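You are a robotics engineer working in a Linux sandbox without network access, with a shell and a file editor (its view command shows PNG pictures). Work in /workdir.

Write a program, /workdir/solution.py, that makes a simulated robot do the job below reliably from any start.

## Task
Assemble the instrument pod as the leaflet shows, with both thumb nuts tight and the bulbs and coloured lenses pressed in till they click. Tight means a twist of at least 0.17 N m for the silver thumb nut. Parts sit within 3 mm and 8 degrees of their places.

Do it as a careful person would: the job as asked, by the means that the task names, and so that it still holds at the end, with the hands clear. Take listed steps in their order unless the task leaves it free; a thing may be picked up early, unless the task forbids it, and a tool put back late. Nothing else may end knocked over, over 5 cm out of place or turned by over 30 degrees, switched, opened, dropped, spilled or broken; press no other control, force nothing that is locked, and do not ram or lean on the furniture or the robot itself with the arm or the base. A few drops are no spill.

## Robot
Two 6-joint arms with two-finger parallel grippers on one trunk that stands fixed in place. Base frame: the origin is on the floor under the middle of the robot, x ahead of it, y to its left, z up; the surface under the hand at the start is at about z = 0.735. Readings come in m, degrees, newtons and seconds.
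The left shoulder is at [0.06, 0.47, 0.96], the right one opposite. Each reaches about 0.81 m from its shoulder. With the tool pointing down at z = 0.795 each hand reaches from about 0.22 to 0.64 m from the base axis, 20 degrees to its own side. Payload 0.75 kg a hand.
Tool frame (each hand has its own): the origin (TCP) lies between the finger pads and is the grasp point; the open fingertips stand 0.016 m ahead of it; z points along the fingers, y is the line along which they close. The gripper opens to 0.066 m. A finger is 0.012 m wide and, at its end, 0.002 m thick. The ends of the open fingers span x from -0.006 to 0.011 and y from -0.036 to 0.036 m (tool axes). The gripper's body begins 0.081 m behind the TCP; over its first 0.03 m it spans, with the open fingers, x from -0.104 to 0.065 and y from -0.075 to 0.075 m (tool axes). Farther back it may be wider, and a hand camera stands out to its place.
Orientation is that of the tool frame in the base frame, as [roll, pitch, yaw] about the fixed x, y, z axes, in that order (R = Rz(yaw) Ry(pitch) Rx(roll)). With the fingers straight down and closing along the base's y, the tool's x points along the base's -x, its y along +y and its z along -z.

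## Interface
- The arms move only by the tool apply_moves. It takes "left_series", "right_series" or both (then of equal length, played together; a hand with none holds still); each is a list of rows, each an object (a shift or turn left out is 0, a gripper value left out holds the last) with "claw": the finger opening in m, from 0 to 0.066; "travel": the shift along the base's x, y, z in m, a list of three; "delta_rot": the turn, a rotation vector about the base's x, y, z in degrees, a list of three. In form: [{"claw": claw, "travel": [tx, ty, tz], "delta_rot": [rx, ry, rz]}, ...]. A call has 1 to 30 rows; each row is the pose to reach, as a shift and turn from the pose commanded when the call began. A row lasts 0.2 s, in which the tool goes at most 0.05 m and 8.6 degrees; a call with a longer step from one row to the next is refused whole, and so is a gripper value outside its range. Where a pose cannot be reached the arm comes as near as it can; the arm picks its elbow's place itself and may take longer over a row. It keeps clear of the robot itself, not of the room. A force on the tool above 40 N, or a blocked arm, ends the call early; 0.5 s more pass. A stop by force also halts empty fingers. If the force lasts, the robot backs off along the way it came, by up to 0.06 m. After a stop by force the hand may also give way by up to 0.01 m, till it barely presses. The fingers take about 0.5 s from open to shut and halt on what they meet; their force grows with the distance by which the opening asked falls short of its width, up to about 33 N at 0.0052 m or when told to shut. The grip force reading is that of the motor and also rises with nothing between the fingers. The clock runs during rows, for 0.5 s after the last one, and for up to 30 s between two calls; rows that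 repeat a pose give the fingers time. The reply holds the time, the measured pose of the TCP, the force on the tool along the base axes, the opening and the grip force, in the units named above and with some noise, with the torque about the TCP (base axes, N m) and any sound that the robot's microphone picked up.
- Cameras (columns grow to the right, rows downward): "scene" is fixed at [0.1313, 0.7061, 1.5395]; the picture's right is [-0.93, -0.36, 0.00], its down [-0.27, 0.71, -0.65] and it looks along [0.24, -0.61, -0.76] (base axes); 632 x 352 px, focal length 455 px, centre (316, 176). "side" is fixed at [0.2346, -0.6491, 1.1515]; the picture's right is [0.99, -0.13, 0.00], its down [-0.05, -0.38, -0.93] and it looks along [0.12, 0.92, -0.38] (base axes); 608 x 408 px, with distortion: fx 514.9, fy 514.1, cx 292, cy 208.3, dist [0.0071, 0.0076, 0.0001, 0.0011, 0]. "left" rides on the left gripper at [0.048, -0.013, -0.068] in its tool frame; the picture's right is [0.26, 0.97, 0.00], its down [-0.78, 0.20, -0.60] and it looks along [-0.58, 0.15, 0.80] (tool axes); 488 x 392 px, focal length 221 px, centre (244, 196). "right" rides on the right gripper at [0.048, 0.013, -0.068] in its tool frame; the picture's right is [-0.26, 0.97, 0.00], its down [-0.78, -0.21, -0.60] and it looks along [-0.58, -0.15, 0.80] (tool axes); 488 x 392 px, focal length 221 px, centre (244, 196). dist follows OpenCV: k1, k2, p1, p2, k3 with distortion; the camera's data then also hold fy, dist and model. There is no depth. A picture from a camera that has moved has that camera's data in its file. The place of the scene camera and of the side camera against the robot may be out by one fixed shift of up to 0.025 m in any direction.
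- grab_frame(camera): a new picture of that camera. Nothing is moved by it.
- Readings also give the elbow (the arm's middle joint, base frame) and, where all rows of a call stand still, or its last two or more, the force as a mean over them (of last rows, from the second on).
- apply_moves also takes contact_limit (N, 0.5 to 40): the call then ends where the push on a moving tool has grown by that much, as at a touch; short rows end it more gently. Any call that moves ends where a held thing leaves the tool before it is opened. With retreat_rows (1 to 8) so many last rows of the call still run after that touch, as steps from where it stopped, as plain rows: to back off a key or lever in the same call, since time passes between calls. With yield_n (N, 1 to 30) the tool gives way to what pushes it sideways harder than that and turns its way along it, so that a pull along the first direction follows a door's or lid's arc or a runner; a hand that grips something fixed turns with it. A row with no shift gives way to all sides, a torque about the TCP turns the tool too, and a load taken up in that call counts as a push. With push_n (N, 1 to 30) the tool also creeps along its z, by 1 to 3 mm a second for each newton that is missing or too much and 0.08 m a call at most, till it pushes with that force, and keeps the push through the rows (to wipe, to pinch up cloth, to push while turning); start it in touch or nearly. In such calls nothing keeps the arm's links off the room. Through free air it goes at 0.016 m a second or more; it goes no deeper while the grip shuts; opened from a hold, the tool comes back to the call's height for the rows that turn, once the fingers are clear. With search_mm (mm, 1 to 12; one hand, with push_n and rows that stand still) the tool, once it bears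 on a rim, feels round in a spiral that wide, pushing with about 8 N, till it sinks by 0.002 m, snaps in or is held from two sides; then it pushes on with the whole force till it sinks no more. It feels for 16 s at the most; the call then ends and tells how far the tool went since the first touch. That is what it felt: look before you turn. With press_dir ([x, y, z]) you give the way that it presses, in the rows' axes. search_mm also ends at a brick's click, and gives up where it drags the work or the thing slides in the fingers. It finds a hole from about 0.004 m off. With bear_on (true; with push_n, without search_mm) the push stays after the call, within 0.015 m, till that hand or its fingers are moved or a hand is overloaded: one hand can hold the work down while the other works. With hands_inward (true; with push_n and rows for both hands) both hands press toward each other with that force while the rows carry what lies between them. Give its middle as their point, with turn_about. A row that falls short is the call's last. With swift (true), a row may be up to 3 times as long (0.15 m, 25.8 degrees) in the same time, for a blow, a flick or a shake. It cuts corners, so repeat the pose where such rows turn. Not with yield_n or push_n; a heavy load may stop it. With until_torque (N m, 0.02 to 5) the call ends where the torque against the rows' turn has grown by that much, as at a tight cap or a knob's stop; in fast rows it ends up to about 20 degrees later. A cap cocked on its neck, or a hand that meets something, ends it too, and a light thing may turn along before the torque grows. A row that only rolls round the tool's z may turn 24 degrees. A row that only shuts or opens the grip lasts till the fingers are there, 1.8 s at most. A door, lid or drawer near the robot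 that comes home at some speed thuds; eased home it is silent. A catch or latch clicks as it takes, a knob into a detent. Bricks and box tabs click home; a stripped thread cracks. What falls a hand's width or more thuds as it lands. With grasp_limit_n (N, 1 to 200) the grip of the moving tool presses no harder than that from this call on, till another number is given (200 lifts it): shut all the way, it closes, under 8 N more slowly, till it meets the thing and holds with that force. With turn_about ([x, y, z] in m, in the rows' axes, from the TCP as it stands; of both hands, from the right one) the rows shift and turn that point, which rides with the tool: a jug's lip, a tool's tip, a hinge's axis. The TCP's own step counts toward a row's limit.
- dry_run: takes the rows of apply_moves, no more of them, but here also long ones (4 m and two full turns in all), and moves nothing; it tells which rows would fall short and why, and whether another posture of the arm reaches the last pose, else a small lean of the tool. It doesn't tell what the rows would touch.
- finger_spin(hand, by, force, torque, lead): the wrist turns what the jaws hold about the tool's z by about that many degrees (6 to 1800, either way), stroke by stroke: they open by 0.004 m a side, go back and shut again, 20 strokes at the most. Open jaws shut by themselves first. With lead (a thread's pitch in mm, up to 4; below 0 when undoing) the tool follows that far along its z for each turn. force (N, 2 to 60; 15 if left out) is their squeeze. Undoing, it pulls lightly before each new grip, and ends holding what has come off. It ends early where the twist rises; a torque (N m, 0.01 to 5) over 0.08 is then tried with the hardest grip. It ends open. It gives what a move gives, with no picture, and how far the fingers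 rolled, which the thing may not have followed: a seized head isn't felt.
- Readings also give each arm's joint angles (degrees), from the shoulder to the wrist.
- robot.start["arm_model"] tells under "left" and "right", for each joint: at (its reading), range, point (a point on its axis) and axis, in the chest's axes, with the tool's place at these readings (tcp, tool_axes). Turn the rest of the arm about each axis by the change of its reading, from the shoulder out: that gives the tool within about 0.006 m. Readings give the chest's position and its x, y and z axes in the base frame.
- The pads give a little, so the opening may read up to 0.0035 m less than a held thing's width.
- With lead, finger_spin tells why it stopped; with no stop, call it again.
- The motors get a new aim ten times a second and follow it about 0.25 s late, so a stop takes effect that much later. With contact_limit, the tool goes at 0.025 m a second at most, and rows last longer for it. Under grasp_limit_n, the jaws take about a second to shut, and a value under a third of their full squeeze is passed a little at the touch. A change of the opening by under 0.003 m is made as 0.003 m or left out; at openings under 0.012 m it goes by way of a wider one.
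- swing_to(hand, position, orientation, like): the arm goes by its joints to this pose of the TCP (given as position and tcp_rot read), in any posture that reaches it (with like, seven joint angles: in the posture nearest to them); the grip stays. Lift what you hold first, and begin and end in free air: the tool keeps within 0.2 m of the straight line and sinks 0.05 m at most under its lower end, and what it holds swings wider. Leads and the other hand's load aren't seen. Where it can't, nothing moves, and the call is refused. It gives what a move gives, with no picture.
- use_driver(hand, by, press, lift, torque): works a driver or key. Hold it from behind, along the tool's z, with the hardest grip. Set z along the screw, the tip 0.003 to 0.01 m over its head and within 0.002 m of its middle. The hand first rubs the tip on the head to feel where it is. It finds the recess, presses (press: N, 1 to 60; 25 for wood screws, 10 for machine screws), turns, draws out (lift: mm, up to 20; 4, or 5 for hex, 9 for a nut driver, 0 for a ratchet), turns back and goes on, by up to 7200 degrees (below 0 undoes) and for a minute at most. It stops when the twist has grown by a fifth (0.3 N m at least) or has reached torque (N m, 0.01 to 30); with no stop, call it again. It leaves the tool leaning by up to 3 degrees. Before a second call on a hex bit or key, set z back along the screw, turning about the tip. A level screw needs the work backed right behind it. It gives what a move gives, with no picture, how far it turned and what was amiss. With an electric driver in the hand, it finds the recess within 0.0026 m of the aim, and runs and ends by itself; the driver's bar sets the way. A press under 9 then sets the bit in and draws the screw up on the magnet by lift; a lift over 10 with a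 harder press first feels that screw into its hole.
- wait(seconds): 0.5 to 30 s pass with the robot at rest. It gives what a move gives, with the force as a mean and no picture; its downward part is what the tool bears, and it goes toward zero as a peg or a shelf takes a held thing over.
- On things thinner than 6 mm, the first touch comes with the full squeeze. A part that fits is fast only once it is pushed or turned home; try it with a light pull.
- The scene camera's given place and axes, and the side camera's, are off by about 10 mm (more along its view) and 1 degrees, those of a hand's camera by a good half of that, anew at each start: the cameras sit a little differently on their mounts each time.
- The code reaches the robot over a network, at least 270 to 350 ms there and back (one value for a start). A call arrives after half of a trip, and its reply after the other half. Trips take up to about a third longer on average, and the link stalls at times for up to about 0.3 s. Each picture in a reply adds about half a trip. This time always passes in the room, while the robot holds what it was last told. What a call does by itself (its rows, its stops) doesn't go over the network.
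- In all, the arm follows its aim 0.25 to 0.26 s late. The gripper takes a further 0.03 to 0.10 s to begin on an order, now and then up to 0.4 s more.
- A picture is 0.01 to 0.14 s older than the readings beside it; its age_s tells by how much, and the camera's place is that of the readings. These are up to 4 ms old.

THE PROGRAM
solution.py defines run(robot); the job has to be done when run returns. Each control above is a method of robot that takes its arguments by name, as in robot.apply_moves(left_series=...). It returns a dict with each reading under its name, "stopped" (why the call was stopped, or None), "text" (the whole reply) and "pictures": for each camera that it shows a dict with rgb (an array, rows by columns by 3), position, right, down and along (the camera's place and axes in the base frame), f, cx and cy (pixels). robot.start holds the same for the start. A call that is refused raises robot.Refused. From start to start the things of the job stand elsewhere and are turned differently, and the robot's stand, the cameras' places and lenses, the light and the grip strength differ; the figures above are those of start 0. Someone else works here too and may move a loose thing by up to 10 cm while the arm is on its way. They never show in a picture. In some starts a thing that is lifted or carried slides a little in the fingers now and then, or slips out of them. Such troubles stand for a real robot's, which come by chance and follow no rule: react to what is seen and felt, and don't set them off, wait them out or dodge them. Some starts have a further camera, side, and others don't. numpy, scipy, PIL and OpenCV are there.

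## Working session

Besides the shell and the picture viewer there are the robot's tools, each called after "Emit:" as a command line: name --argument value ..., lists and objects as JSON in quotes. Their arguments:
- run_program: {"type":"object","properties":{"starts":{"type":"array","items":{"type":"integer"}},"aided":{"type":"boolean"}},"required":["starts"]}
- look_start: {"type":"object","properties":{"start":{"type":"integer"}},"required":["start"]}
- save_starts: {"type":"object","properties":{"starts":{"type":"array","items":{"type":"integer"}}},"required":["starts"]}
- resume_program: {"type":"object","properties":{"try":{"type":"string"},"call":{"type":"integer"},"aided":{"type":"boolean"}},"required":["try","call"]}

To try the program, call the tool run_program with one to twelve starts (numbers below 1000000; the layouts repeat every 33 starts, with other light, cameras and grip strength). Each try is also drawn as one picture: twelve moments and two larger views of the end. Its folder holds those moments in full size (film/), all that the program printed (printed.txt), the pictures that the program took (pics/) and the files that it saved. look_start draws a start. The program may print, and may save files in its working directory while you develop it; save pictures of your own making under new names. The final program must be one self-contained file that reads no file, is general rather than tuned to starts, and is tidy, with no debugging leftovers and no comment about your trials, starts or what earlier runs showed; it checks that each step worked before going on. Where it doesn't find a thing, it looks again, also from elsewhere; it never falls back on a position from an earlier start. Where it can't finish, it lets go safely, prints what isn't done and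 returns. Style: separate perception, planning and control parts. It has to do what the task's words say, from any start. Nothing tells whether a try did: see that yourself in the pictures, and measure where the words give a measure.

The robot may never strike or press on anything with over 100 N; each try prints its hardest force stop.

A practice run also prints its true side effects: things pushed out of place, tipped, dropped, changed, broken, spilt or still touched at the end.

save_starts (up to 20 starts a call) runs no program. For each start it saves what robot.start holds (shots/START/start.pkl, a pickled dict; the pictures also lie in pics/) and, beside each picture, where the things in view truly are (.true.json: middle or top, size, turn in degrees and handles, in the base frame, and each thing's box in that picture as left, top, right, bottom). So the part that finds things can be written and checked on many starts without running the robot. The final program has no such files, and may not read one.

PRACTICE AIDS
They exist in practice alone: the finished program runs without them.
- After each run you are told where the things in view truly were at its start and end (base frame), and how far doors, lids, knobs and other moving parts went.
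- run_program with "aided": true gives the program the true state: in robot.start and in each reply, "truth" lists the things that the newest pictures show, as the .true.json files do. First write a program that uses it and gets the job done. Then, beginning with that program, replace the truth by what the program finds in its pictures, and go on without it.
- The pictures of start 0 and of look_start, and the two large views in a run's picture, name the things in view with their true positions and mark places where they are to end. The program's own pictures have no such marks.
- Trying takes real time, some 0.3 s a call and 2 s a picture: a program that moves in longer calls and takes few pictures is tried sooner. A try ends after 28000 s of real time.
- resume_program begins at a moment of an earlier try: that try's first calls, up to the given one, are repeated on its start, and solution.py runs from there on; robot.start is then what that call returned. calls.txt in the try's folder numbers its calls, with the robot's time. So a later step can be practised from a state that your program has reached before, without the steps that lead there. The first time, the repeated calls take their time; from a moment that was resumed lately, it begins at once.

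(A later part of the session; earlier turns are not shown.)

View /workdir/v/f143.png

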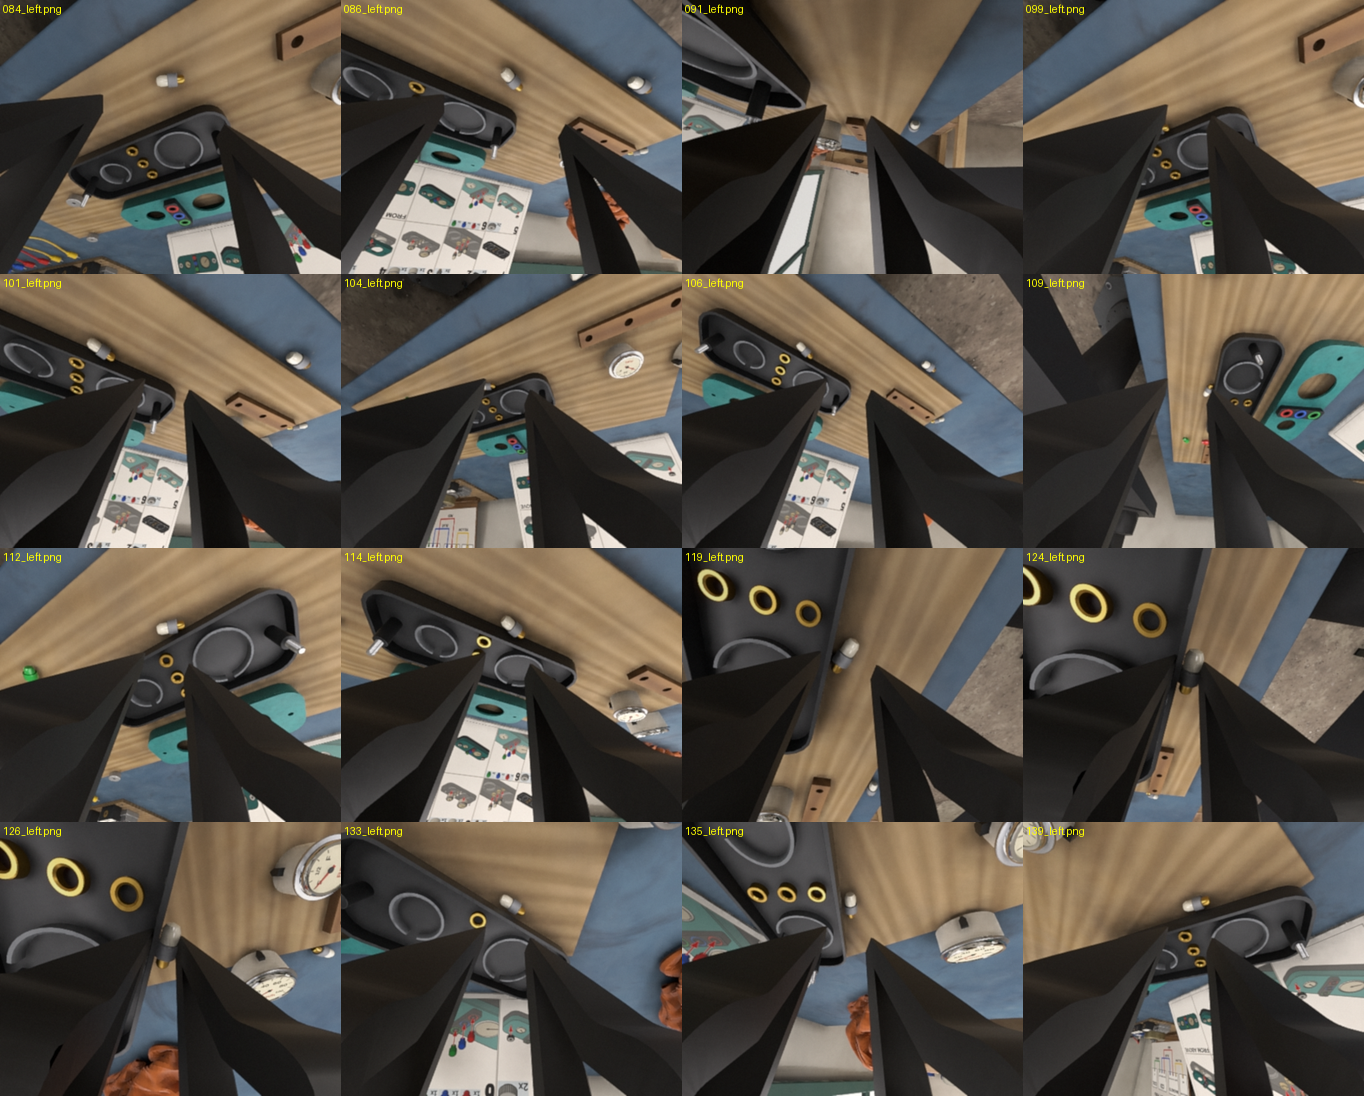

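```bash
cd /workdir
tail -75 runs/026_start162/calls.txt | awk '{printf "%s %s %s; ", $1,$2,substr($4,1,5)}'; echo; ls runs/026_start162/pics/*.png | xargs -n1 basename | sort -n | tail -34 | tr '\n' ' '; echo; tail -100 runs/026_start164/calls.txt | awk '{printf "%s %s %s; ", $1,$2,substr($4,1,5)}'; echo; ls runs/026_start164/pics/*.png | xargs -n1 basename | sort -n | tail -34 | tr '\n' ' '
```

```text
966 1853.5 apply; 967 1856.0 swing; 968 1856.4 grab_; 969 1858.7 swing; 970 1859.1 grab_; 971 1863.7 swing; 972 1866.4 swing; 973 1866.8 grab_; 974 1868.4 swing; 975 1870.2 swing; 976 1871.6 swing; 977 1871.9 grab_; 978 1876.6 apply; 979 1878.0 swing; 980 1880.3 swing; 981 1881.7 swing; 982 1884.2 apply; 983 1884.6 grab_; 984 1887.4 apply; 985 1889.1 apply; 986 1890.8 apply; 987 1892.2 apply; 988 1893.5 apply; 989 1896.4 apply; 990 1901.3 swing; 991 1901.7 grab_; 992 1903.7 swing; 993 1904.1 grab_; 994 1906.6 swing; 995 1907.0 grab_; 996 1909.0 swing; 997 1909.4 grab_; 998 1911.9 swing; 999 1912.4 grab_; 1000 1917.9 swing; 1001 1918.3 grab_; 1002 1919.9 swing; 1003 1922.0 swing; 1004 1923.4 swing; 1005 1923.8 grab_; 1006 1931.2 swing; 1007 1933.4 swing; 1008 1934.7 swing; 1009 1935.2 grab_; 1010 1936.7 swing; 1011 1938.9 swing; 1012 1940.2 swing; 1013 1940.6 grab_; 1014 1947.8 swing; 1015 1949.9 swing; 1016 1951.2 swing; 1017 1951.7 grab_; 1018 1953.3 swing; 1019 1955.4 swing; 1020 1956.7 swing; 1021 1957.2 grab_; 1022 1964.4 swing; 1023 1966.4 swing; 1024 1967.8 swing; 1025 1968.1 grab_; 1026 1969.7 swing; 1027 1971.7 swing; 1028 1973.1 swing; 1029 1973.6 grab_; 1030 1980.8 swing; 1031 1982.7 swing; 1032 1984.4 swing; 1033 1985.7 swing; 1034 1986.1 grab_; 1035 1987.7 swing; 1036 1989.5 swing; 1037 1991.2 swing; 1038 1992.6 swing; 1039 1993.0 grab_; 1040 1998.9 swing; 
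948_right.png 966_right.png 968_right.png 971_left.png 974_left.png 980_left.png 984_left.png 990_left.png 999_left.png 1001_left.png 1007_left.png 1011_left.png 1017_left.png 1019_left.png 1036_left.png 1038_left.png 1041_right.png 1045_right.png 1051_right.png 1059_right.png 1061_right.png 1063_right.png 1065_right.png 1067_right.png 1069_right.png 1073_right.png 1077_right.png 1082_right.png 1086_right.png 1090_right.png 1094_right.png 1098_right.png 1103_right.png 1108_right.png 
1132 2019.1 swing; 1133 2021.0 swing; 1134 2021.3 grab_; 1135 2023.6 swing; 1136 2023.9 grab_; 1137 2025.7 apply; 1138 2026.8 swing; 1139 2028.9 swing; 1140 2030.9 swing; 1141 2032.0 swing; 1142 2034.2 apply; 1143 2034.5 grab_; 1144 2037.1 apply; 1145 2038.4 apply; 1146 2039.6 apply; 1147 2042.2 apply; 1148 2047.2 swing; 1149 2050.4 swing; 1150 2051.6 swing; 1151 2051.9 grab_; 1152 2054.1 swing; 1153 2054.4 grab_; 1154 2057.1 swing; 1155 2057.3 grab_; 1156 2059.5 swing; 1157 2059.8 grab_; 1158 2062.0 swing; 1159 2063.9 swing; 1160 2064.2 grab_; 1161 2071.9 swing; 1162 2072.2 grab_; 1163 2074.3 swing; 1164 2074.6 grab_; 1165 2081.9 apply; 1166 2083.7 swing; 1167 2085.9 apply; 1168 2086.2 grab_; 1169 2088.8 apply; 1170 2090.5 apply; 1171 2092.2 apply; 1172 2093.4 apply; 1173 2096.0 apply; 1174 2096.3 grab_; 1175 2098.5 swing; 1176 2098.8 grab_; 1177 2101.4 apply; 1178 2103.6 apply; 1179 2104.8 apply; 1180 2107.4 apply; 1181 2109.2 swing; 1182 2109.5 grab_; 1183 2111.9 swing; 1184 2112.2 grab_; 1185 2114.1 apply; 1186 2115.2 swing; 1187 2117.4 swing; 1188 2119.7 swing; 1189 2120.9 swing; 1190 2123.1 apply; 1191 2123.4 grab_; 1192 2126.0 apply; 1193 2127.6 apply; 1194 2128.8 apply; 1195 2131.4 apply; 1196 2131.7 grab_; 1197 2133.1 swing; 1198 2138.0 apply; 1199 2140.1 apply; 1200 2145.4 apply; 1201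 2146.6 swing; 1202 2146.9 grab_; 1203 2148.9 apply; 1204 2149.2 grab_; 1205 2151.2 apply; 1206 2152.8 apply; 1207 2154.6 apply; 1208 2156.9 apply; 1209 2158.3 apply; 1210 2159.9 apply; 1211 2160.2 grab_; 1212 2162.3 apply; 1213 2163.9 apply; 1214 2165.6 apply; 1215 2167.8 apply; 1216 2169.6 apply; 1217 2171.0 apply; 1218 2172.4 apply; 1219 2173.8 apply; 1220 2175.2 apply; 1221 2176.7 apply; 1222 2178.5 apply; 1223 2179.7 apply; 1224 2180.9 apply; 1225 2182.7 apply; 1226 2184.7 swing; 1227 2186.5 swing; 1228 2186.8 grab_; 1229 2189.0 swing; 1230 2189.3 grab_; 1231 2191.7 swing; 
1139_right.png 1144_right.png 1152_right.png 1154_right.png 1160_right.png 1179_right.png 1181_right.png 1183_right.png 1185_right.png 1189_right.png 1194_right.png 1197_right.png 1205_right.png 1207_right.png 1214_right.png 1222_right.png 1224_right.png 1226_right.png 1228_right.png 1231_right.png 1233_right.png 1235_right.png 1239_right.png 1245_right.png 1247_right.png 1253_right.png 1255_right.png 1263_right.png 1268_right.png 1276_right.png 1278_right.png 1285_right.png 1302_right.png 1304_right.png 
```

```bash
cd /workdir; ls; wc -l src/*.py
```

```text
D.pkl
D2.pkl
M.pkl
M2.pkl
POOL.pkl
RUNS.pkl
S.pkl
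__pycache__
a.py
an1.py
an2.py
an3.py
an4.py
an5.py
b.py
ba.py
ba2.py
build.py
core.py
devkit.py
dv.py
ed.py
final_024.py
final_026.py
fing.py
fing2.py
lib0.py
lint.py
m1.py
m10.py
m11.py
m12.py
m13.py
m14.py
m15.py
m16.py
m17.py
m18.py
m18a.txt
m18b.txt
m19.py
m2.py
m20.py
m21.py
m21a.txt
m21b.txt
m22.py
m3.py
m4.py
m5.py
m5a.txt
m5b.txt
m5c.txt
m5d.txt
m6.py
m7.py
m8.py
m9.py
mon.sh
mont.py
pics
pool.py
runs
shots
solution.py
src
src_017
src_020
src_021
src_022
src_023
src_024
src_026
start0
sv.py
t1.py
t2.py
truth.py
v
vis0.py
x1.py
x2.py
x3.py
x4.py
x5.py
x6.py
x7.py
x8.py
x9.py
   198 src/a_geometry.py
   168 src/b_edges.py
   106 src/c_shapes.py
   262 src/d_calibration.py
   531 src/e_parts.py
   533 src/f_planning.py
   343 src/g_control.py
   538 src/h_task.py
  2679 total
```

```bash
cd /workdir; cat src/f_planning.py
```

```text
# ======================================================================================
# Planning: room for the hand
# ======================================================================================

HAND_BODY = [box_corners((-28, 34), (-76, 76), (-112, -70)), box_corners((20, 66), (-28, 28), (-92, -60)),
             box_corners((-106, -20), (-24, 24), (-152, -98)), box_corners((-36, 36), (-36, 36), (-235, -110))]
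BODY_FACES = [faces(corners) for corners in HAND_BODY]
FINGER_FACES = faces(FINGER_HULL * MM)
HAND_BALLS = MM * np.array([
    (3, 35, 10, 8), (3, -35, 10, 8), (3, 42, -30, 24), (3, -42, -30, 24), (3, 45, -90, 34), (3, -45, -90, 34),
    (45, 0, -78, 36), (-78, 0, -125, 34), (0, 0, -140, 40), (0, 0, -190, 40)])
KEEP_OUT_FRONT = 0.177
STAND_NORMALS = turn(2, np.linspace(0, 90, 6) * DEG)[:, :2, 0].T
ARM_GAP = 0.02
FINGERTIPS = np.array([3.6, 0, 15.6]) * MM
SAFE_HEIGHT = 0.068
TUCKED = np.array([0, -15, 110, 0, 0, 0]) * DEG


def wall(outline, bottom, top):
    """Points (m) on an upright wall that follows an outline (mm)."""
    return np.vstack([np.c_[outline[0], np.full(len(outline[0]), z)] for z in np.arange(top, bottom, -9.0)]) * MM


def lattice(x, y, z, step):
    return np.array(list(itertools.product(*(np.arange(a, b + 1, step) for a, b in (x, y, z))))) * MM


def fixed_obstacles():
    """The racks, the board's edge, and the room taken by the leaflet and the things at the table's ends."""
    leaflet = lattice((0, 0), (-330, 330), (20, 280), 22)
    leaflet[:, 0] = 0.215 + 0.5 * leaflet[:, 2]
    racks = [wall(rounded_box(x, y, *RACK_HALF, 1, 3), 2, 10) for x, y, _ in RACKS]
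    return np.vstack([*racks, wall(rounded_box(*BOARD, 1, 3), -1, 0), leaflet,
                      lattice((60, 330), (440, 530), (40, 130), 30), lattice((200, 350), (-510, -420), (20, 110), 30)])


FIXED_OBSTACLES = fixed_obstacles()
TALL_OBSTACLES = FIXED_OBSTACLES[FIXED_OBSTACLES[:, 2] > 0.015]


def ground_under(points):
    """The height of the table, the board or a rack under some points."""
    on_rack = np.min([box_distance(points, x, y, *RACK_HALF) for x, y, _ in RACKS], 0) < -1.5
    return np.where(on_rack, 10 * MM, floor_height(points))


def clearance(poses, opening, obstacles):
    """Least distance of the fingers and of the hand's body from the obstacles or the floor, for each pose."""
    poses = np.asarray(poses).reshape(-1, 4, 4)
    result = np.zeros((2, len(poses)))
    middles = poses[:, :3, 3] - 0.1 * poses[:, :3, 2]
    near = np.all((obstacles > middles.min(0) - 0.17) & (obstacles < middles.max(0) + 0.17), 1)
    points = np.c_[obstacles[near], np.ones(near.sum())].astype(np.float32).T
    for k, T in enumerate(poses):
        local = inv(T).astype(np.float32) @ points
        local = local[:, (abs(local[0] + 0.02) < 0.11) & (abs(local[1]) < 0.1) & (abs(local[2] + 0.1) < 0.14)]
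        body = min((F @ local).max(0).min(initial=1) for F in BODY_FACES)
        local[1] = abs(local[1]) - opening / 2
        fingers = (FINGER_FACES @ local).max(0).min(initial=1)
        for row, (room, corners) in enumerate(((fingers, finger_corners(opening)), (body, HAND_BODY))):
            corners = carry(T, np.vstack(corners))
            result[row, k] = min(room, (corners[:, 2] - ground_under(corners)).min())
    return result


def arm_balls(hand, q):
    """The middles of balls round the hand and the forearm, in the robot's frame."""
    frames = joint_frames(hand, q)
    elbow, wrist, tool = frames[2][..., None, :3, 3], frames[3][..., None, :3, 3], frames[-1]
    forearm = wrist + (elbow - wrist) * np.linspace(0.2, 1, 5)[:, None]
    return np.concatenate([placed(tool, HAND_BALLS[:, :3]), forearm], -2)


def arms_apart(balls, others):
    """For each posture of one arm, its least distance from the other arm in any of its postures."""
    radii = np.r_[HAND_BALLS[:, 3], [0.05] * 5]
    distances = cdist(balls.reshape(-1, 3), others.reshape(-1, 3)) - np.resize(radii, others.size // 3)
    return (distances.min(1).reshape(balls.shape[:-1]) - radii).min(-1)


def stand_room(tools, front, opening):
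    """Distance of the hand from the edge of the robot's stand, for tool poses in the arm's frame."""
    return np.min([((placed(tools, corners)[..., ::2] - (front, STAND_TOP + 3 * MM)) @ STAND_NORMALS).min(-2).max(-1)
                   for corners in (*finger_corners(opening), *HAND_BODY)], 0)


def body_room(calibration, q, opening):
    """Room to spare between the hand and the robot itself: truly, and by the readings, which the robot goes by."""
    read, true = forward(calibration.hand, q), inv(calibration.base()) @ calibration.tool(q)
    around = placed(read, HAND_BALLS[:, :3]) - shoulder(calibration.hand)
    around[..., 2] = np.maximum(around[..., 2] - 0.05, 0)
    return np.min([stand_room(read, KEEP_OUT_FRONT, opening),
                   stand_room(true, calibration.stand_front + 2 * MM, opening),
                   (np.linalg.norm(around, axis=-1) - 0.112 - HAND_BALLS[:, 3]).min(-1)], 0)


def strain(calibration, q, opening, spare=0.0):
    """How awkward postures are: near a limit, the straight elbow or wrist, or the robot. Inf if impossible."""
    margin = np.minimum(q - JOINT_LIMITS[:, 0], JOINT_LIMITS[:, 1] - q).min(-1)
    stretch, bend, room = q[..., 2], abs(calibration.wrist_bend(q)), np.zeros(margin.shape)
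    possible = (margin > 1.5 * DEG) & (stretch > 22 * DEG) & (bend > 10 * DEG)
    room[possible] = body_room(calibration, q[possible], opening) - spare
    cost = (ramp(margin, 25 * DEG, 4 * DEG) ** 2 + 2 * (margin < 4 * DEG) + 2 * ramp(margin, 4 * DEG, 1.5 * DEG)
            + 3 * ramp(stretch, 55 * DEG, 22 * DEG) ** 2 + 3 * ramp(bend, 35 * DEG, 10 * DEG) ** 2
            + 2 * ramp(room, 0.025, 0) ** 2)
    return np.where(room > 0, cost, np.inf)


def postures(calibration, poses, opening, lift=0.0, spare=0.0):
    """For each pose the easier of the arm's two postures, and its strain there and on a lift from there."""
    options = []
    for bend in (1, -1):
        q = [calibration.joints(shift(h * Z) @ poses, bend) for h in sorted({0.0, lift})]
        steady = abs(q[-1] - q[0]).max(-1) < 45 * DEG
        cost = np.max([strain(calibration, p, opening, spare) for p in q], 0)
        options.append((q[0], np.where(steady, cost + 0.3 * ramp(abs(q[0][..., 3]), 60 * DEG, 170 * DEG), np.inf)))
    (q_a, cost_a), (q_b, cost_b) = options
    return np.where((cost_a <= cost_b)[..., None], q_a, q_b), np.minimum(cost_a, cost_b)


def heading_to(calibration, point):
    d = point - calibration.shoulder()
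    return np.arctan2(d[1], d[0])


def viewpoints(calibration, start, target, distance, yaw, tilt, opening, load):
    """Postures, the best first, in which the camera sees the target clear of the fingers and the stand.

    The yaw is counted from the arm's own heading to the target.
    """
    yaws, tilts = (a.ravel() * DEG for a in np.meshgrid(np.arange(-40, 41, 10), np.arange(-30, 31, 5)))
    spot = carry(calibration.mount(), distance * unit(np.array([0, -0.36, 1])))
    poses = tool_pose(target, heading_to(calibration, target) + yaw + yaws, tilt + tilts) @ shift(-spot)
    poses = shift(np.maximum(SAFE_HEIGHT - lowest(poses, opening, load), 0)[:, None] * Z) @ poses
    q, cost = postures(calibration, poses, opening, spare=0.012)
    cost = 0.3 * cost + (yaws / (25 * DEG)) ** 2 + (tilts / (15 * DEG)) ** 2
    cost += 0.2 * np.nan_to_num(abs(q - start).max(1))
    if target[2] < SAFE_HEIGHT:
        cost[calibration.past_stand((poses @ calibration.mount())[:, :3, 3], target) < 0.01] = np.inf
    cost[clearance(poses, opening, TALL_OBSTACLES).min(0) < 0.015] = np.inf
    order = np.argsort(cost)[:25]
    return q[order[np.isfinite(cost[order])]]


def lowest(poses, opening, load):
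    """Height of the lowest point of the hand and its load (corners in the tool frame)."""
    corners = np.vstack([*finger_corners(opening), *HAND_BODY, load])
    return (poses[..., 2, :3] @ corners.T).min(-1) + poses[..., 2, 3]


def overhead(pose, opening, load):
    """The pose straight above the given one at which the hand and its load pass over everything."""
    return shift(max(SAFE_HEIGHT - lowest(pose, opening, load), 0) * Z) @ pose


def with_crossings(stops):
    """Adds two stops wherever the wrist passes through straight, between which only the wrist bends."""
    result = stops[:1]
    for a, b in zip(stops, stops[1:]):
        if a[4] * b[4] < 0:
            middle = a + (b - a) * a[4] / (a[4] - b[4])
            result += [middle + np.sign(q[4]) * 4 * DEG * np.eye(6)[4] for q in (a, b)]
        result.append(b)
    return result


def roomy(room):
    """Whether a way keeps a finger's width of room, or about as much as it has at its ends."""
    return room.min() >= min(room[0], room[-1], 0.012) - 2 * MM


def route(calibration, start, goal, opening, load, other_arm):
    """Joint waypoints between which the hand and its load stay in free air; None if there are none."""
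    floor = min(SAFE_HEIGHT, *lowest(calibration.tool(np.array([start, goal])), opening, load)) - 4 * MM
    for retreat in (0, 0.15, 0.3, 0.6, 1):
        ends = [q + retreat * (TUCKED - q) * (0, 1, 1, 0, 0, 0) for q in (start, goal)]
        stops = [start, *ends, goal] if retreat else [start, goal]
        stops = with_crossings(stops) if len(load) else stops
        path = np.vstack([np.linspace(a, b, 2 + int(abs(b - a).max() / (6 * DEG))) for a, b in zip(stops, stops[1:])])
        poses, apart = calibration.tool(path), arms_apart(arm_balls(calibration.hand, path), other_arm)
        if (lowest(poses, opening, load).min() >= floor and apart.min() >= min(apart[0] - 2 * MM, ARM_GAP)
                and roomy(body_room(calibration, path, opening))
                and roomy(clearance(poses, opening, TALL_OBSTACLES).min(0))):
            return stops[1:]
    return None


# ======================================================================================
# Planning: which hand takes a part how, and where it is set down on the way if need be
# ======================================================================================

SPINS = turn(2, np.arange(0, 360, 15) * DEG)
APPROACH = 0.07
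STOP_COST = 1.5
NUT_WIDTH = 24.5 * MM


@dataclass(eq=False)
class Grip:
    """A way to hold a part: the tool's pose in its frame, its width there, and the costs of taking and fitting it so.

    The open hand comes down at the approach pose; if that is askew, the part lines up as the fingers shut.
    """
    tool: np.ndarray
    approach: np.ndarray
    width: float
    taking: float
    fitting: float = np.inf


@dataclass
class Handling:
    """The grips for a kind of part, makeshift ones for tight spots, how it can rest on a level top, and its weight."""
    grips: list
    makeshifts: list
    rests: list
    weight: float


def grip_at(point, bite, azimuth=0, pitch=0, aside=0):
    """The tool's pose in a part's frame when the fingertips reach past a point by the bite (mm, degrees)."""
    tips = tool_pose(np.array(point) * MM, azimuth * DEG, pitch * DEG) @ shift(np.array([aside, 0, bite]) * MM)
    return tips @ shift(-FINGERTIPS)


def fitting_grips(point, bite, width, azimuths, pitches):
    """At the seat the camera should look down on the part, which it does at a negative pitch."""
    return [Grip(*[grip_at(point, bite, azimuth, pitch)] * 2, width, 0,
                 0.3 * ((pitch + 15) / 45) ** 2 + 2 * ramp(pitch, 0, 30) if abs(pitch) <= 55 else np.inf)
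            for azimuth in azimuths for pitch in pitches]


def makeshifts_across(heights, bites, width, pitches, skews=(0,), cost=0.6):
    """Grips across a part's axis; the shallower and the more askew, the less sure."""
    grips = []
    for z, bite, pitch, skew in itertools.product(heights, bites, pitches, skews):
        tool = grip_at((0, 0, z), bite, 0, pitch)
        grips.append(Grip(tool, shift(z * MM * Z) @ turn(0, skew * DEG) @ shift(-z * MM * Z) @ tool, width,
                          cost + 0.3 * (bites[0] - bite) + abs(skew) / 30))
    return grips


def makeshifts_along(kind, bites):
    """Grips from end to end."""
    return [Grip(*[shift(kind.middle) @ turn(0, np.pi / 2) @ grip_at(0 * Z, bite, azimuth, 0, aside)] * 2, kind.height,
                 0.8 + 0.3 * (bites[0] - bite) + abs(aside) / 6)
            for azimuth in (0, 180) for bite in bites for aside in (0, 3, -3)]


def peg_handling(kind):
    """Fingers that shut on the stem may catch the head's rim instead, so that grip's width lies between the two.

    A peg may be put down head first and aslant, since it then topples onto its side.
    """
    head, pitches = 2 * kind.radius, np.r_[-165, -142.5:-44:7.5, 45:143:7.5, 165, 180]
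    makeshifts = (makeshifts_across((10, 16), (2, 0.5), head, pitches, (0, 20, -20, 40, -40))
                  + makeshifts_across((0,), (5, 3.5, 2), head - 2.4 * MM, pitches[abs(pitches) > 90], cost=1.8)
                  + makeshifts_along(kind, (2.5, 1)))
    aslant = settled(kind, (turn(1, 130 * DEG) @ shift(-kind.middle))[None], floor_height)[0]
    return Handling(fitting_grips((0, 0, 14.5), 2, head, [0], np.arange(-150, 151, 7.5)), makeshifts,
                    [kind.lying, aslant], 0.05)


def gauge_handling(kind, bite, weight):
    width, azimuths = 2 * kind.radius, np.arange(0, 360, 15)
    return Handling(fitting_grips((0, 0, 26), bite, width, azimuths, np.arange(-45, 46, 15)), [], [np.eye(4)], weight)


HANDLING = {
    **{kind: peg_handling(kind) for kind in (BULB, *LENSES.values())},
    GAUGES[0]: gauge_handling(GAUGES[0], 7, 1.0),
    GAUGES[1]: gauge_handling(GAUGES[1], 11, 0.5),
    NUT: Handling(fitting_grips((0, 0, 8), 3.5, NUT_WIDTH, [0], np.arange(-135, 136, 7.5)),
                  makeshifts_across((9, 11.5), (3, 1.5), NUT_WIDTH, np.arange(-135, 136, 3.75))
                  + makeshifts_across((4.5,), (3, 1.5), NUT_WIDTH, np.r_[-135:-89:7.5, 90:136:7.5])
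                  + makeshifts_along(NUT, (-2, -5)), [np.eye(4), NUT.lying], 0.3),
    FASCIA: Handling(fitting_grips((*BAR[:2], 25), 3, 2 * BAR[3] * MM, [0, 180], np.arange(-45, 46, 7.5)), [],
                     [np.eye(4)], 1.0),
}


def pod_skin():
    studs = [wall(circle(x, y, r, 8), bottom, top) for x, y in STUDS for r, bottom, top in ((3, 30, 50), (6, 5, 30))]
    rings = [wall(circle(0, y, outer - 1, 50), 11, 11.7) for y, _, outer in GAUGE_RINGS]
    sockets = [wall(circle(x, y, 7, 14), 10, SOCKET_TOP) for x, y in SOCKETS]
    rim = [wall(rounded_box(0, 0, 43 - d, 112 - d, 27 - d, 3), bottom, POD_RIM) for d, bottom in ((0, 2), (3, 17))]
    return np.vstack([*studs, *rings, *sockets, *rim, lattice((-36, 36), (-100, 100), (3, 3), 6)])


POD_SKIN = pod_skin()


def obstacles_for(scene, part):
    """Points on everything but the given part."""
    return np.vstack([FIXED_OBSTACLES, carry(scene.pod, POD_SKIN),
                      *(carry(p.pose, p.kind.skin) for p in scene.parts if p is not part)])


def roomy_opening(tool, width, obstacles, graze):
    """The opening with which the hand best comes down to a pose and leaves it, and the cost of the tightness."""
    poses = shift(np.outer((0, 0.07, 0.15, 0.4, 1), APPROACH * Z)) @ tool
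    best = (np.inf, None)
    for spare, cost in ((12 * MM, 0), (18 * MM, 0.2), (8 * MM, 0.3), (5 * MM, 1.2)):
        opening = min(width + spare, MAX_OPENING)
        if cost < best[0]:
            fingers, body = clearance(poses, opening, obstacles).min(1)
            if fingers > -graze and body > 3 * MM - graze:
                best = min(best, (cost + 4 * ramp(fingers, 1.2 * MM, -1.2 * MM) + ramp(body, 10 * MM, 0), opening))
    return best


def likeness(poses, other):
    """1 where poses equal another, falling to 0 at some 30 degrees or 4 cm from it."""
    return ramp(np.linalg.norm((poses - other) * (1, 1, 1, 20), axis=(1, 2)), 0.8, 0)


class Sites:
    """The costs of having each hand, with each grip, at some poses of a part. A round part is gripped at any spin.

    Where a part is to be taken from, the hand may also lean sideways and brush what is beside it. Poses like those
    in which a hand has failed before (misses, for each hand) cost more.
    """

    def __init__(self, calibrations, kind, grips, poses, obstacles, misses, taking=False):
        self.kind, self.grips, self.poses, self.obstacles, self.taking = kind, grips, poses, obstacles, taking
        self.ways = (SPINS[:1] if kind.keyed else SPINS) @ np.array([grip.approach if taking else grip.tool
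                                                                     for grip in grips])[:, None]
        roll, rise = (np.einsum("pi,gsi->pgs", poses[:, 2, :3], self.ways[..., :3, axis]) for axis in (1, 2))
        usable = np.argwhere((abs(roll) < (0.6 if taking else 0.1)) & (-rise > np.cos(61 * DEG)))
        self.costs = np.full((len(calibrations), *roll.shape), np.inf, np.float32)
        opening = min(grips[0].width + 12 * MM, MAX_OPENING)
        for batch in np.array_split(usable, 1 + len(usable) // 4000):
            pose, grip, spin = batch.T
            tools = poses[pose] @ self.ways[grip, spin]
            awkward = 0.8 * (1 + tools[:, 2, 2]) + 2 * abs(tools[:, 2, 1]) + [taking * grips[g].taking for g in grip]
            for cost, calibration, missed in zip(self.costs, calibrations, misses):
                cost[pose, grip, spin] = (postures(calibration, tools, opening, APPROACH)[1] + awkward
                                          + sum(2 * likeness(tools, miss) for miss in missed))
        self.best = self.costs.min(-1)
        self.openings = {}

    def confirm(self, hand, pose, grip):
        """Adds the cost of tightness to the best spin; says whether that had been done already."""
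        spin = self.costs[hand, pose, grip].argmin()
        if (pose, grip, spin) in self.openings:
            return True
        obstacles = np.vstack([self.obstacles, carry(self.poses[pose], self.kind.skin)])
        cost, self.openings[pose, grip, spin] = roomy_opening(self.poses[pose] @ self.ways[grip, spin],
                                                              self.grips[grip].width, obstacles, self.taking * 1.2 * MM)
        self.costs[:, pose, grip, spin] += cost
        self.best[:, pose, grip] = self.costs[:, pose, grip].min(-1)
        return False

    def best_grips(self, count):
        found = []
        while len(found) < count and np.isfinite(self.best).any():
            hand, pose, grip = np.unravel_index(self.best.argmin(), self.best.shape)
            if self.confirm(hand, pose, grip):
                found.append(self.grips[grip])
                self.best[..., grip] = np.inf
        return found

    def choice(self, hand, pose, grip):
        """The part's pose, spun to suit the grip, and the opening."""
        spin = self.costs[hand, pose, grip].argmin()
        return self.poses[pose] @ SPINS[spin], self.openings[pose, grip, spin]


def resting_places(part, obstacles):
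    """Poses in which a part can be set down in the open, and the costs of their crowding.

    Only a part that is head down may be set down so.
    """
    kind = part.kind
    rests = [rest for rest in HANDLING[kind].rests if rest[2, 2] > -0.1 or part.pose[2, 2] < -0.7]
    low = cKDTree(obstacles[obstacles[:, 2] > 0.5 * MM][:, :2])
    spots = lattice((-100, 140), (-260, 260), (0, 0), 20 if kind is FASCIA else 40)
    poses = np.array([level(p, yaw) @ rest for rest in rests for p in spots
                      for yaw in np.arange(0, 360 if kind.keyed or rest[2, 2] < 0.5 else 1, 30) * DEG])
    points = placed(poses, kind.skin[::max(1, len(kind.skin) // 150)])
    room = low.query(points[..., :2], distance_upper_bound=0.05)[0].min(1)
    return poses[room > 0.012], ramp(room[room > 0.012], 0.03, 0.012)


@dataclass
class Transfer:
    """One carry of a part: the hand by index, the grip, and the part's poses and the openings at both ends."""
    hand: int
    grip: Grip
    start: np.ndarray
    opening: float
    goal: np.ndarray
    release: float
    final: bool
    cost: float


def cheapest_chain(start, finish, bias, least_stops, rests=None, crowding=0):
    """The first carry of the cheapest chain from the start to the finish, with up to two stops at the rests.

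    Without a start, the part is held already.
    """
    grips = finish.grips
    while True:
        values, stops = [finish.best[:, 0] + [grip.fitting for grip in grips]], []
        for _ in range(2 if rests else 0):
            onward = (rests.best + values[-1][:, None] + [np.inf if grip.taking else 0 for grip in grips])
            onward = onward.transpose(1, 0, 2).reshape(len(rests.poses), -1)
            via = rests.best + (onward.min(1) + crowding + STOP_COST)[:, None]
            stops.append((via.argmin(1), onward.argmin(1)))
            values.append(via.min(1))
        total = (start.best[:, 0] if start else 0) + bias + np.array(values)
        total[:least_stops] = np.inf
        if not np.isfinite(total.min()):
            return None
        legs, hand, grip = np.unravel_index(total.argmin(), total.shape)
        chain, holder = [], (hand, grip)
        for place_for, holder_for in reversed(stops[:legs]):
            place = place_for[holder]
            chain.append((rests, holder[0], place, holder[1]))
            holder = divmod(holder_for[place], len(grips))
            chain.append((rests, holder[0], place, holder[1]))
        chain.append((finish, holder[0], 0, holder[1]))
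        if (not start or start.confirm(hand, 0, grip)) and all([sites.confirm(*key) for sites, *key in chain]):
            first = start.choice(hand, 0, grip) if start else (None, None)
            return Transfer(hand, grips[grip], *first, *chain[0][0].choice(*chain[0][1:]), legs == 0, total.min())


def plan_transfer(calibrations, part, seat, obstacles, misses, bias, held=None):
    """The first carry on a part's way to its seat. bias is a cost for each hand; held is the grip, if it is held.

    A gauge that has toppled is stood on the board first, where its dial shows how it is turned.
    """
    kind, pose = part.kind, part.pose
    least_stops = int(kind.keyed and pose[2, 2] < 0.5)

    def sites(grips, poses, taking=False):
        return Sites(calibrations, kind, grips, poses, obstacles, misses, taking)

    def chain(grips, *rests):
        first = np.where([held in (None, grip) for grip in grips], np.array(bias)[:, None], np.inf)
        start = None if held else sites(grips, pose[None], True)
        return cheapest_chain(start, sites(grips, seat[None]), first, least_stops, *rests)

    handling = HANDLING[kind]
    transfer = chain(handling.grips)
    if transfer is None or transfer.cost > STOP_COST + 1:
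        grips = handling.grips
        if handling.makeshifts and not held:
            grips = grips + sites(handling.makeshifts, pose[None], True).best_grips(6)
        places, crowding = resting_places(part, obstacles)
        transfer = chain(grips, sites(grips, places), crowding)
    if transfer is None:
        raise Failed(f"no way was found to bring the {kind.name} to its place")
    return transfer


# ======================================================================================
# Planning: pressing with shut fingers, and turning a nut while the other hand holds the pod down
# ======================================================================================

TURNING_OPENING = 0.036
SHORT_STROKE = np.linspace(8, -8, 5)
BRACE_SPOTS = np.array([(x * side, y, COVER) for side in (1, -1) for x, y in (
    (22, 92), (30, 78), (35, 20), (30, -30), (31, -53), (28, -75), (22, -92))]) * MM


def plan_press(calibration, spots, spot_costs, other_arm, obstacles):
    """The cost and the best pose in which shut fingers press down on one of some spots, clear of the other arm."""
    index, yaws, tilts = (a.ravel() for a in np.meshgrid(np.arange(len(spots)), np.arange(-90, 91, 15) * DEG,
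                                                         np.arange(-45, 46, 7.5) * DEG))
    lower_edge = FINGERTIPS + np.clip(tilts / (15 * DEG), -1, 1)[:, None] * 4.5 * MM * X
    poses = tool_pose(spots[index], heading_to(calibration, spots[0]) + yaws, tilts) @ shift(-lower_edge)
    q, cost = postures(calibration, poses, 0, 0.035)
    usable = np.flatnonzero(np.isfinite(cost + spot_costs[index]))
    if len(usable):
        apart = arms_apart(arm_balls(calibration.hand, q[usable]), other_arm)
        cost = (cost + spot_costs[index] + tilts ** 2 + 0.1 * yaws ** 2)[usable]
        cost += np.where(apart > ARM_GAP + 5 * MM, 3 * ramp(apart, 0.06, ARM_GAP) ** 2, np.inf)
        raised = obstacles[obstacles[:, 2] > spots[0, 2] + 2 * MM]
        for k in np.argsort(cost)[:min(60, np.isfinite(cost).sum())]:
            pose = poses[usable[k]]
            if clearance(pose, 0, raised)[0, 0] > 3 * MM and clearance(pose, 0, obstacles)[1, 0] > 8 * MM:
                return cost[k], pose
    return np.inf, None


@dataclass
class Teamwork:
    """The hand that turns a nut, by index, its lean and half its stroke (degrees), and the other hand's pose.

    The turning hand's yaws are in degrees from straight ahead of its shoulder.
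    """
    hand: int
    lean: float
    half: float
    brace: np.ndarray = None

    def poses(self, calibration, nut, yaws):
        """The tool's poses on the nut at some yaws."""
        grip = grip_at((0, 0, 10), 3.5, 0, self.lean, FINGERTIPS[0] / MM * ramp(self.lean, 30, 0))
        return level(nut, heading_to(calibration, nut) + yaws * DEG) @ grip

    def short_stroke(self, calibration, nut):
        """The yaws of a short stroke in which the fingers keep the pod from swinging about the other hand."""
        line = carry(self.brace, FINGERTIPS) - nut
        along = wrap(2 * (np.arctan2(line[1], line[0]) - heading_to(calibration, nut))) / 2 / DEG
        room = self.half - SHORT_STROKE[0]
        return np.clip(along, -room, room) + SHORT_STROKE


def plan_teamwork(calibrations, pod, nut, obstacles):
    """The best way for the two hands to tighten the nut at a place. A hand that leans reaches farther."""
    options = []
    for hand, lean, half in itertools.product(range(2), (0, 15, 22, 30, 38, 45), (108, 80, 60, 45, 30)):
        team, worker = Teamwork(hand, lean, half), calibrations[hand]
        poses = team.poses(worker, nut, np.linspace(half, -half, 11))
        q = worker.joints(poses, 1)
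        cost = strain(worker, np.vstack([q, worker.joints(shift(0.03 * Z) @ poses[:1], 1)]), TURNING_OPENING).max()
        options.append((cost + lean / 15 + 60 / half, team, poses, q))
    spots = carry(pod, BRACE_SPOTS)
    lever = np.linalg.norm(spots - nut, axis=1)
    for cost, team, poses, q in sorted(options, key=lambda option: option[0]):
        if np.isfinite(cost) and clearance(poses, TURNING_OPENING, obstacles)[1].min() > 6 * MM:
            helper, balls = calibrations[1 - team.hand], arm_balls(calibrations[team.hand].hand, q)
            spot_costs = np.where(lever > 0.06, 3 * ramp(lever, 0.17, 0.05), np.inf)
            team.brace = plan_press(helper, spots, spot_costs, balls, obstacles)[1]
            if team.brace is not None:
                return team
    raise Failed("the hands cannot both get to the pod")
```

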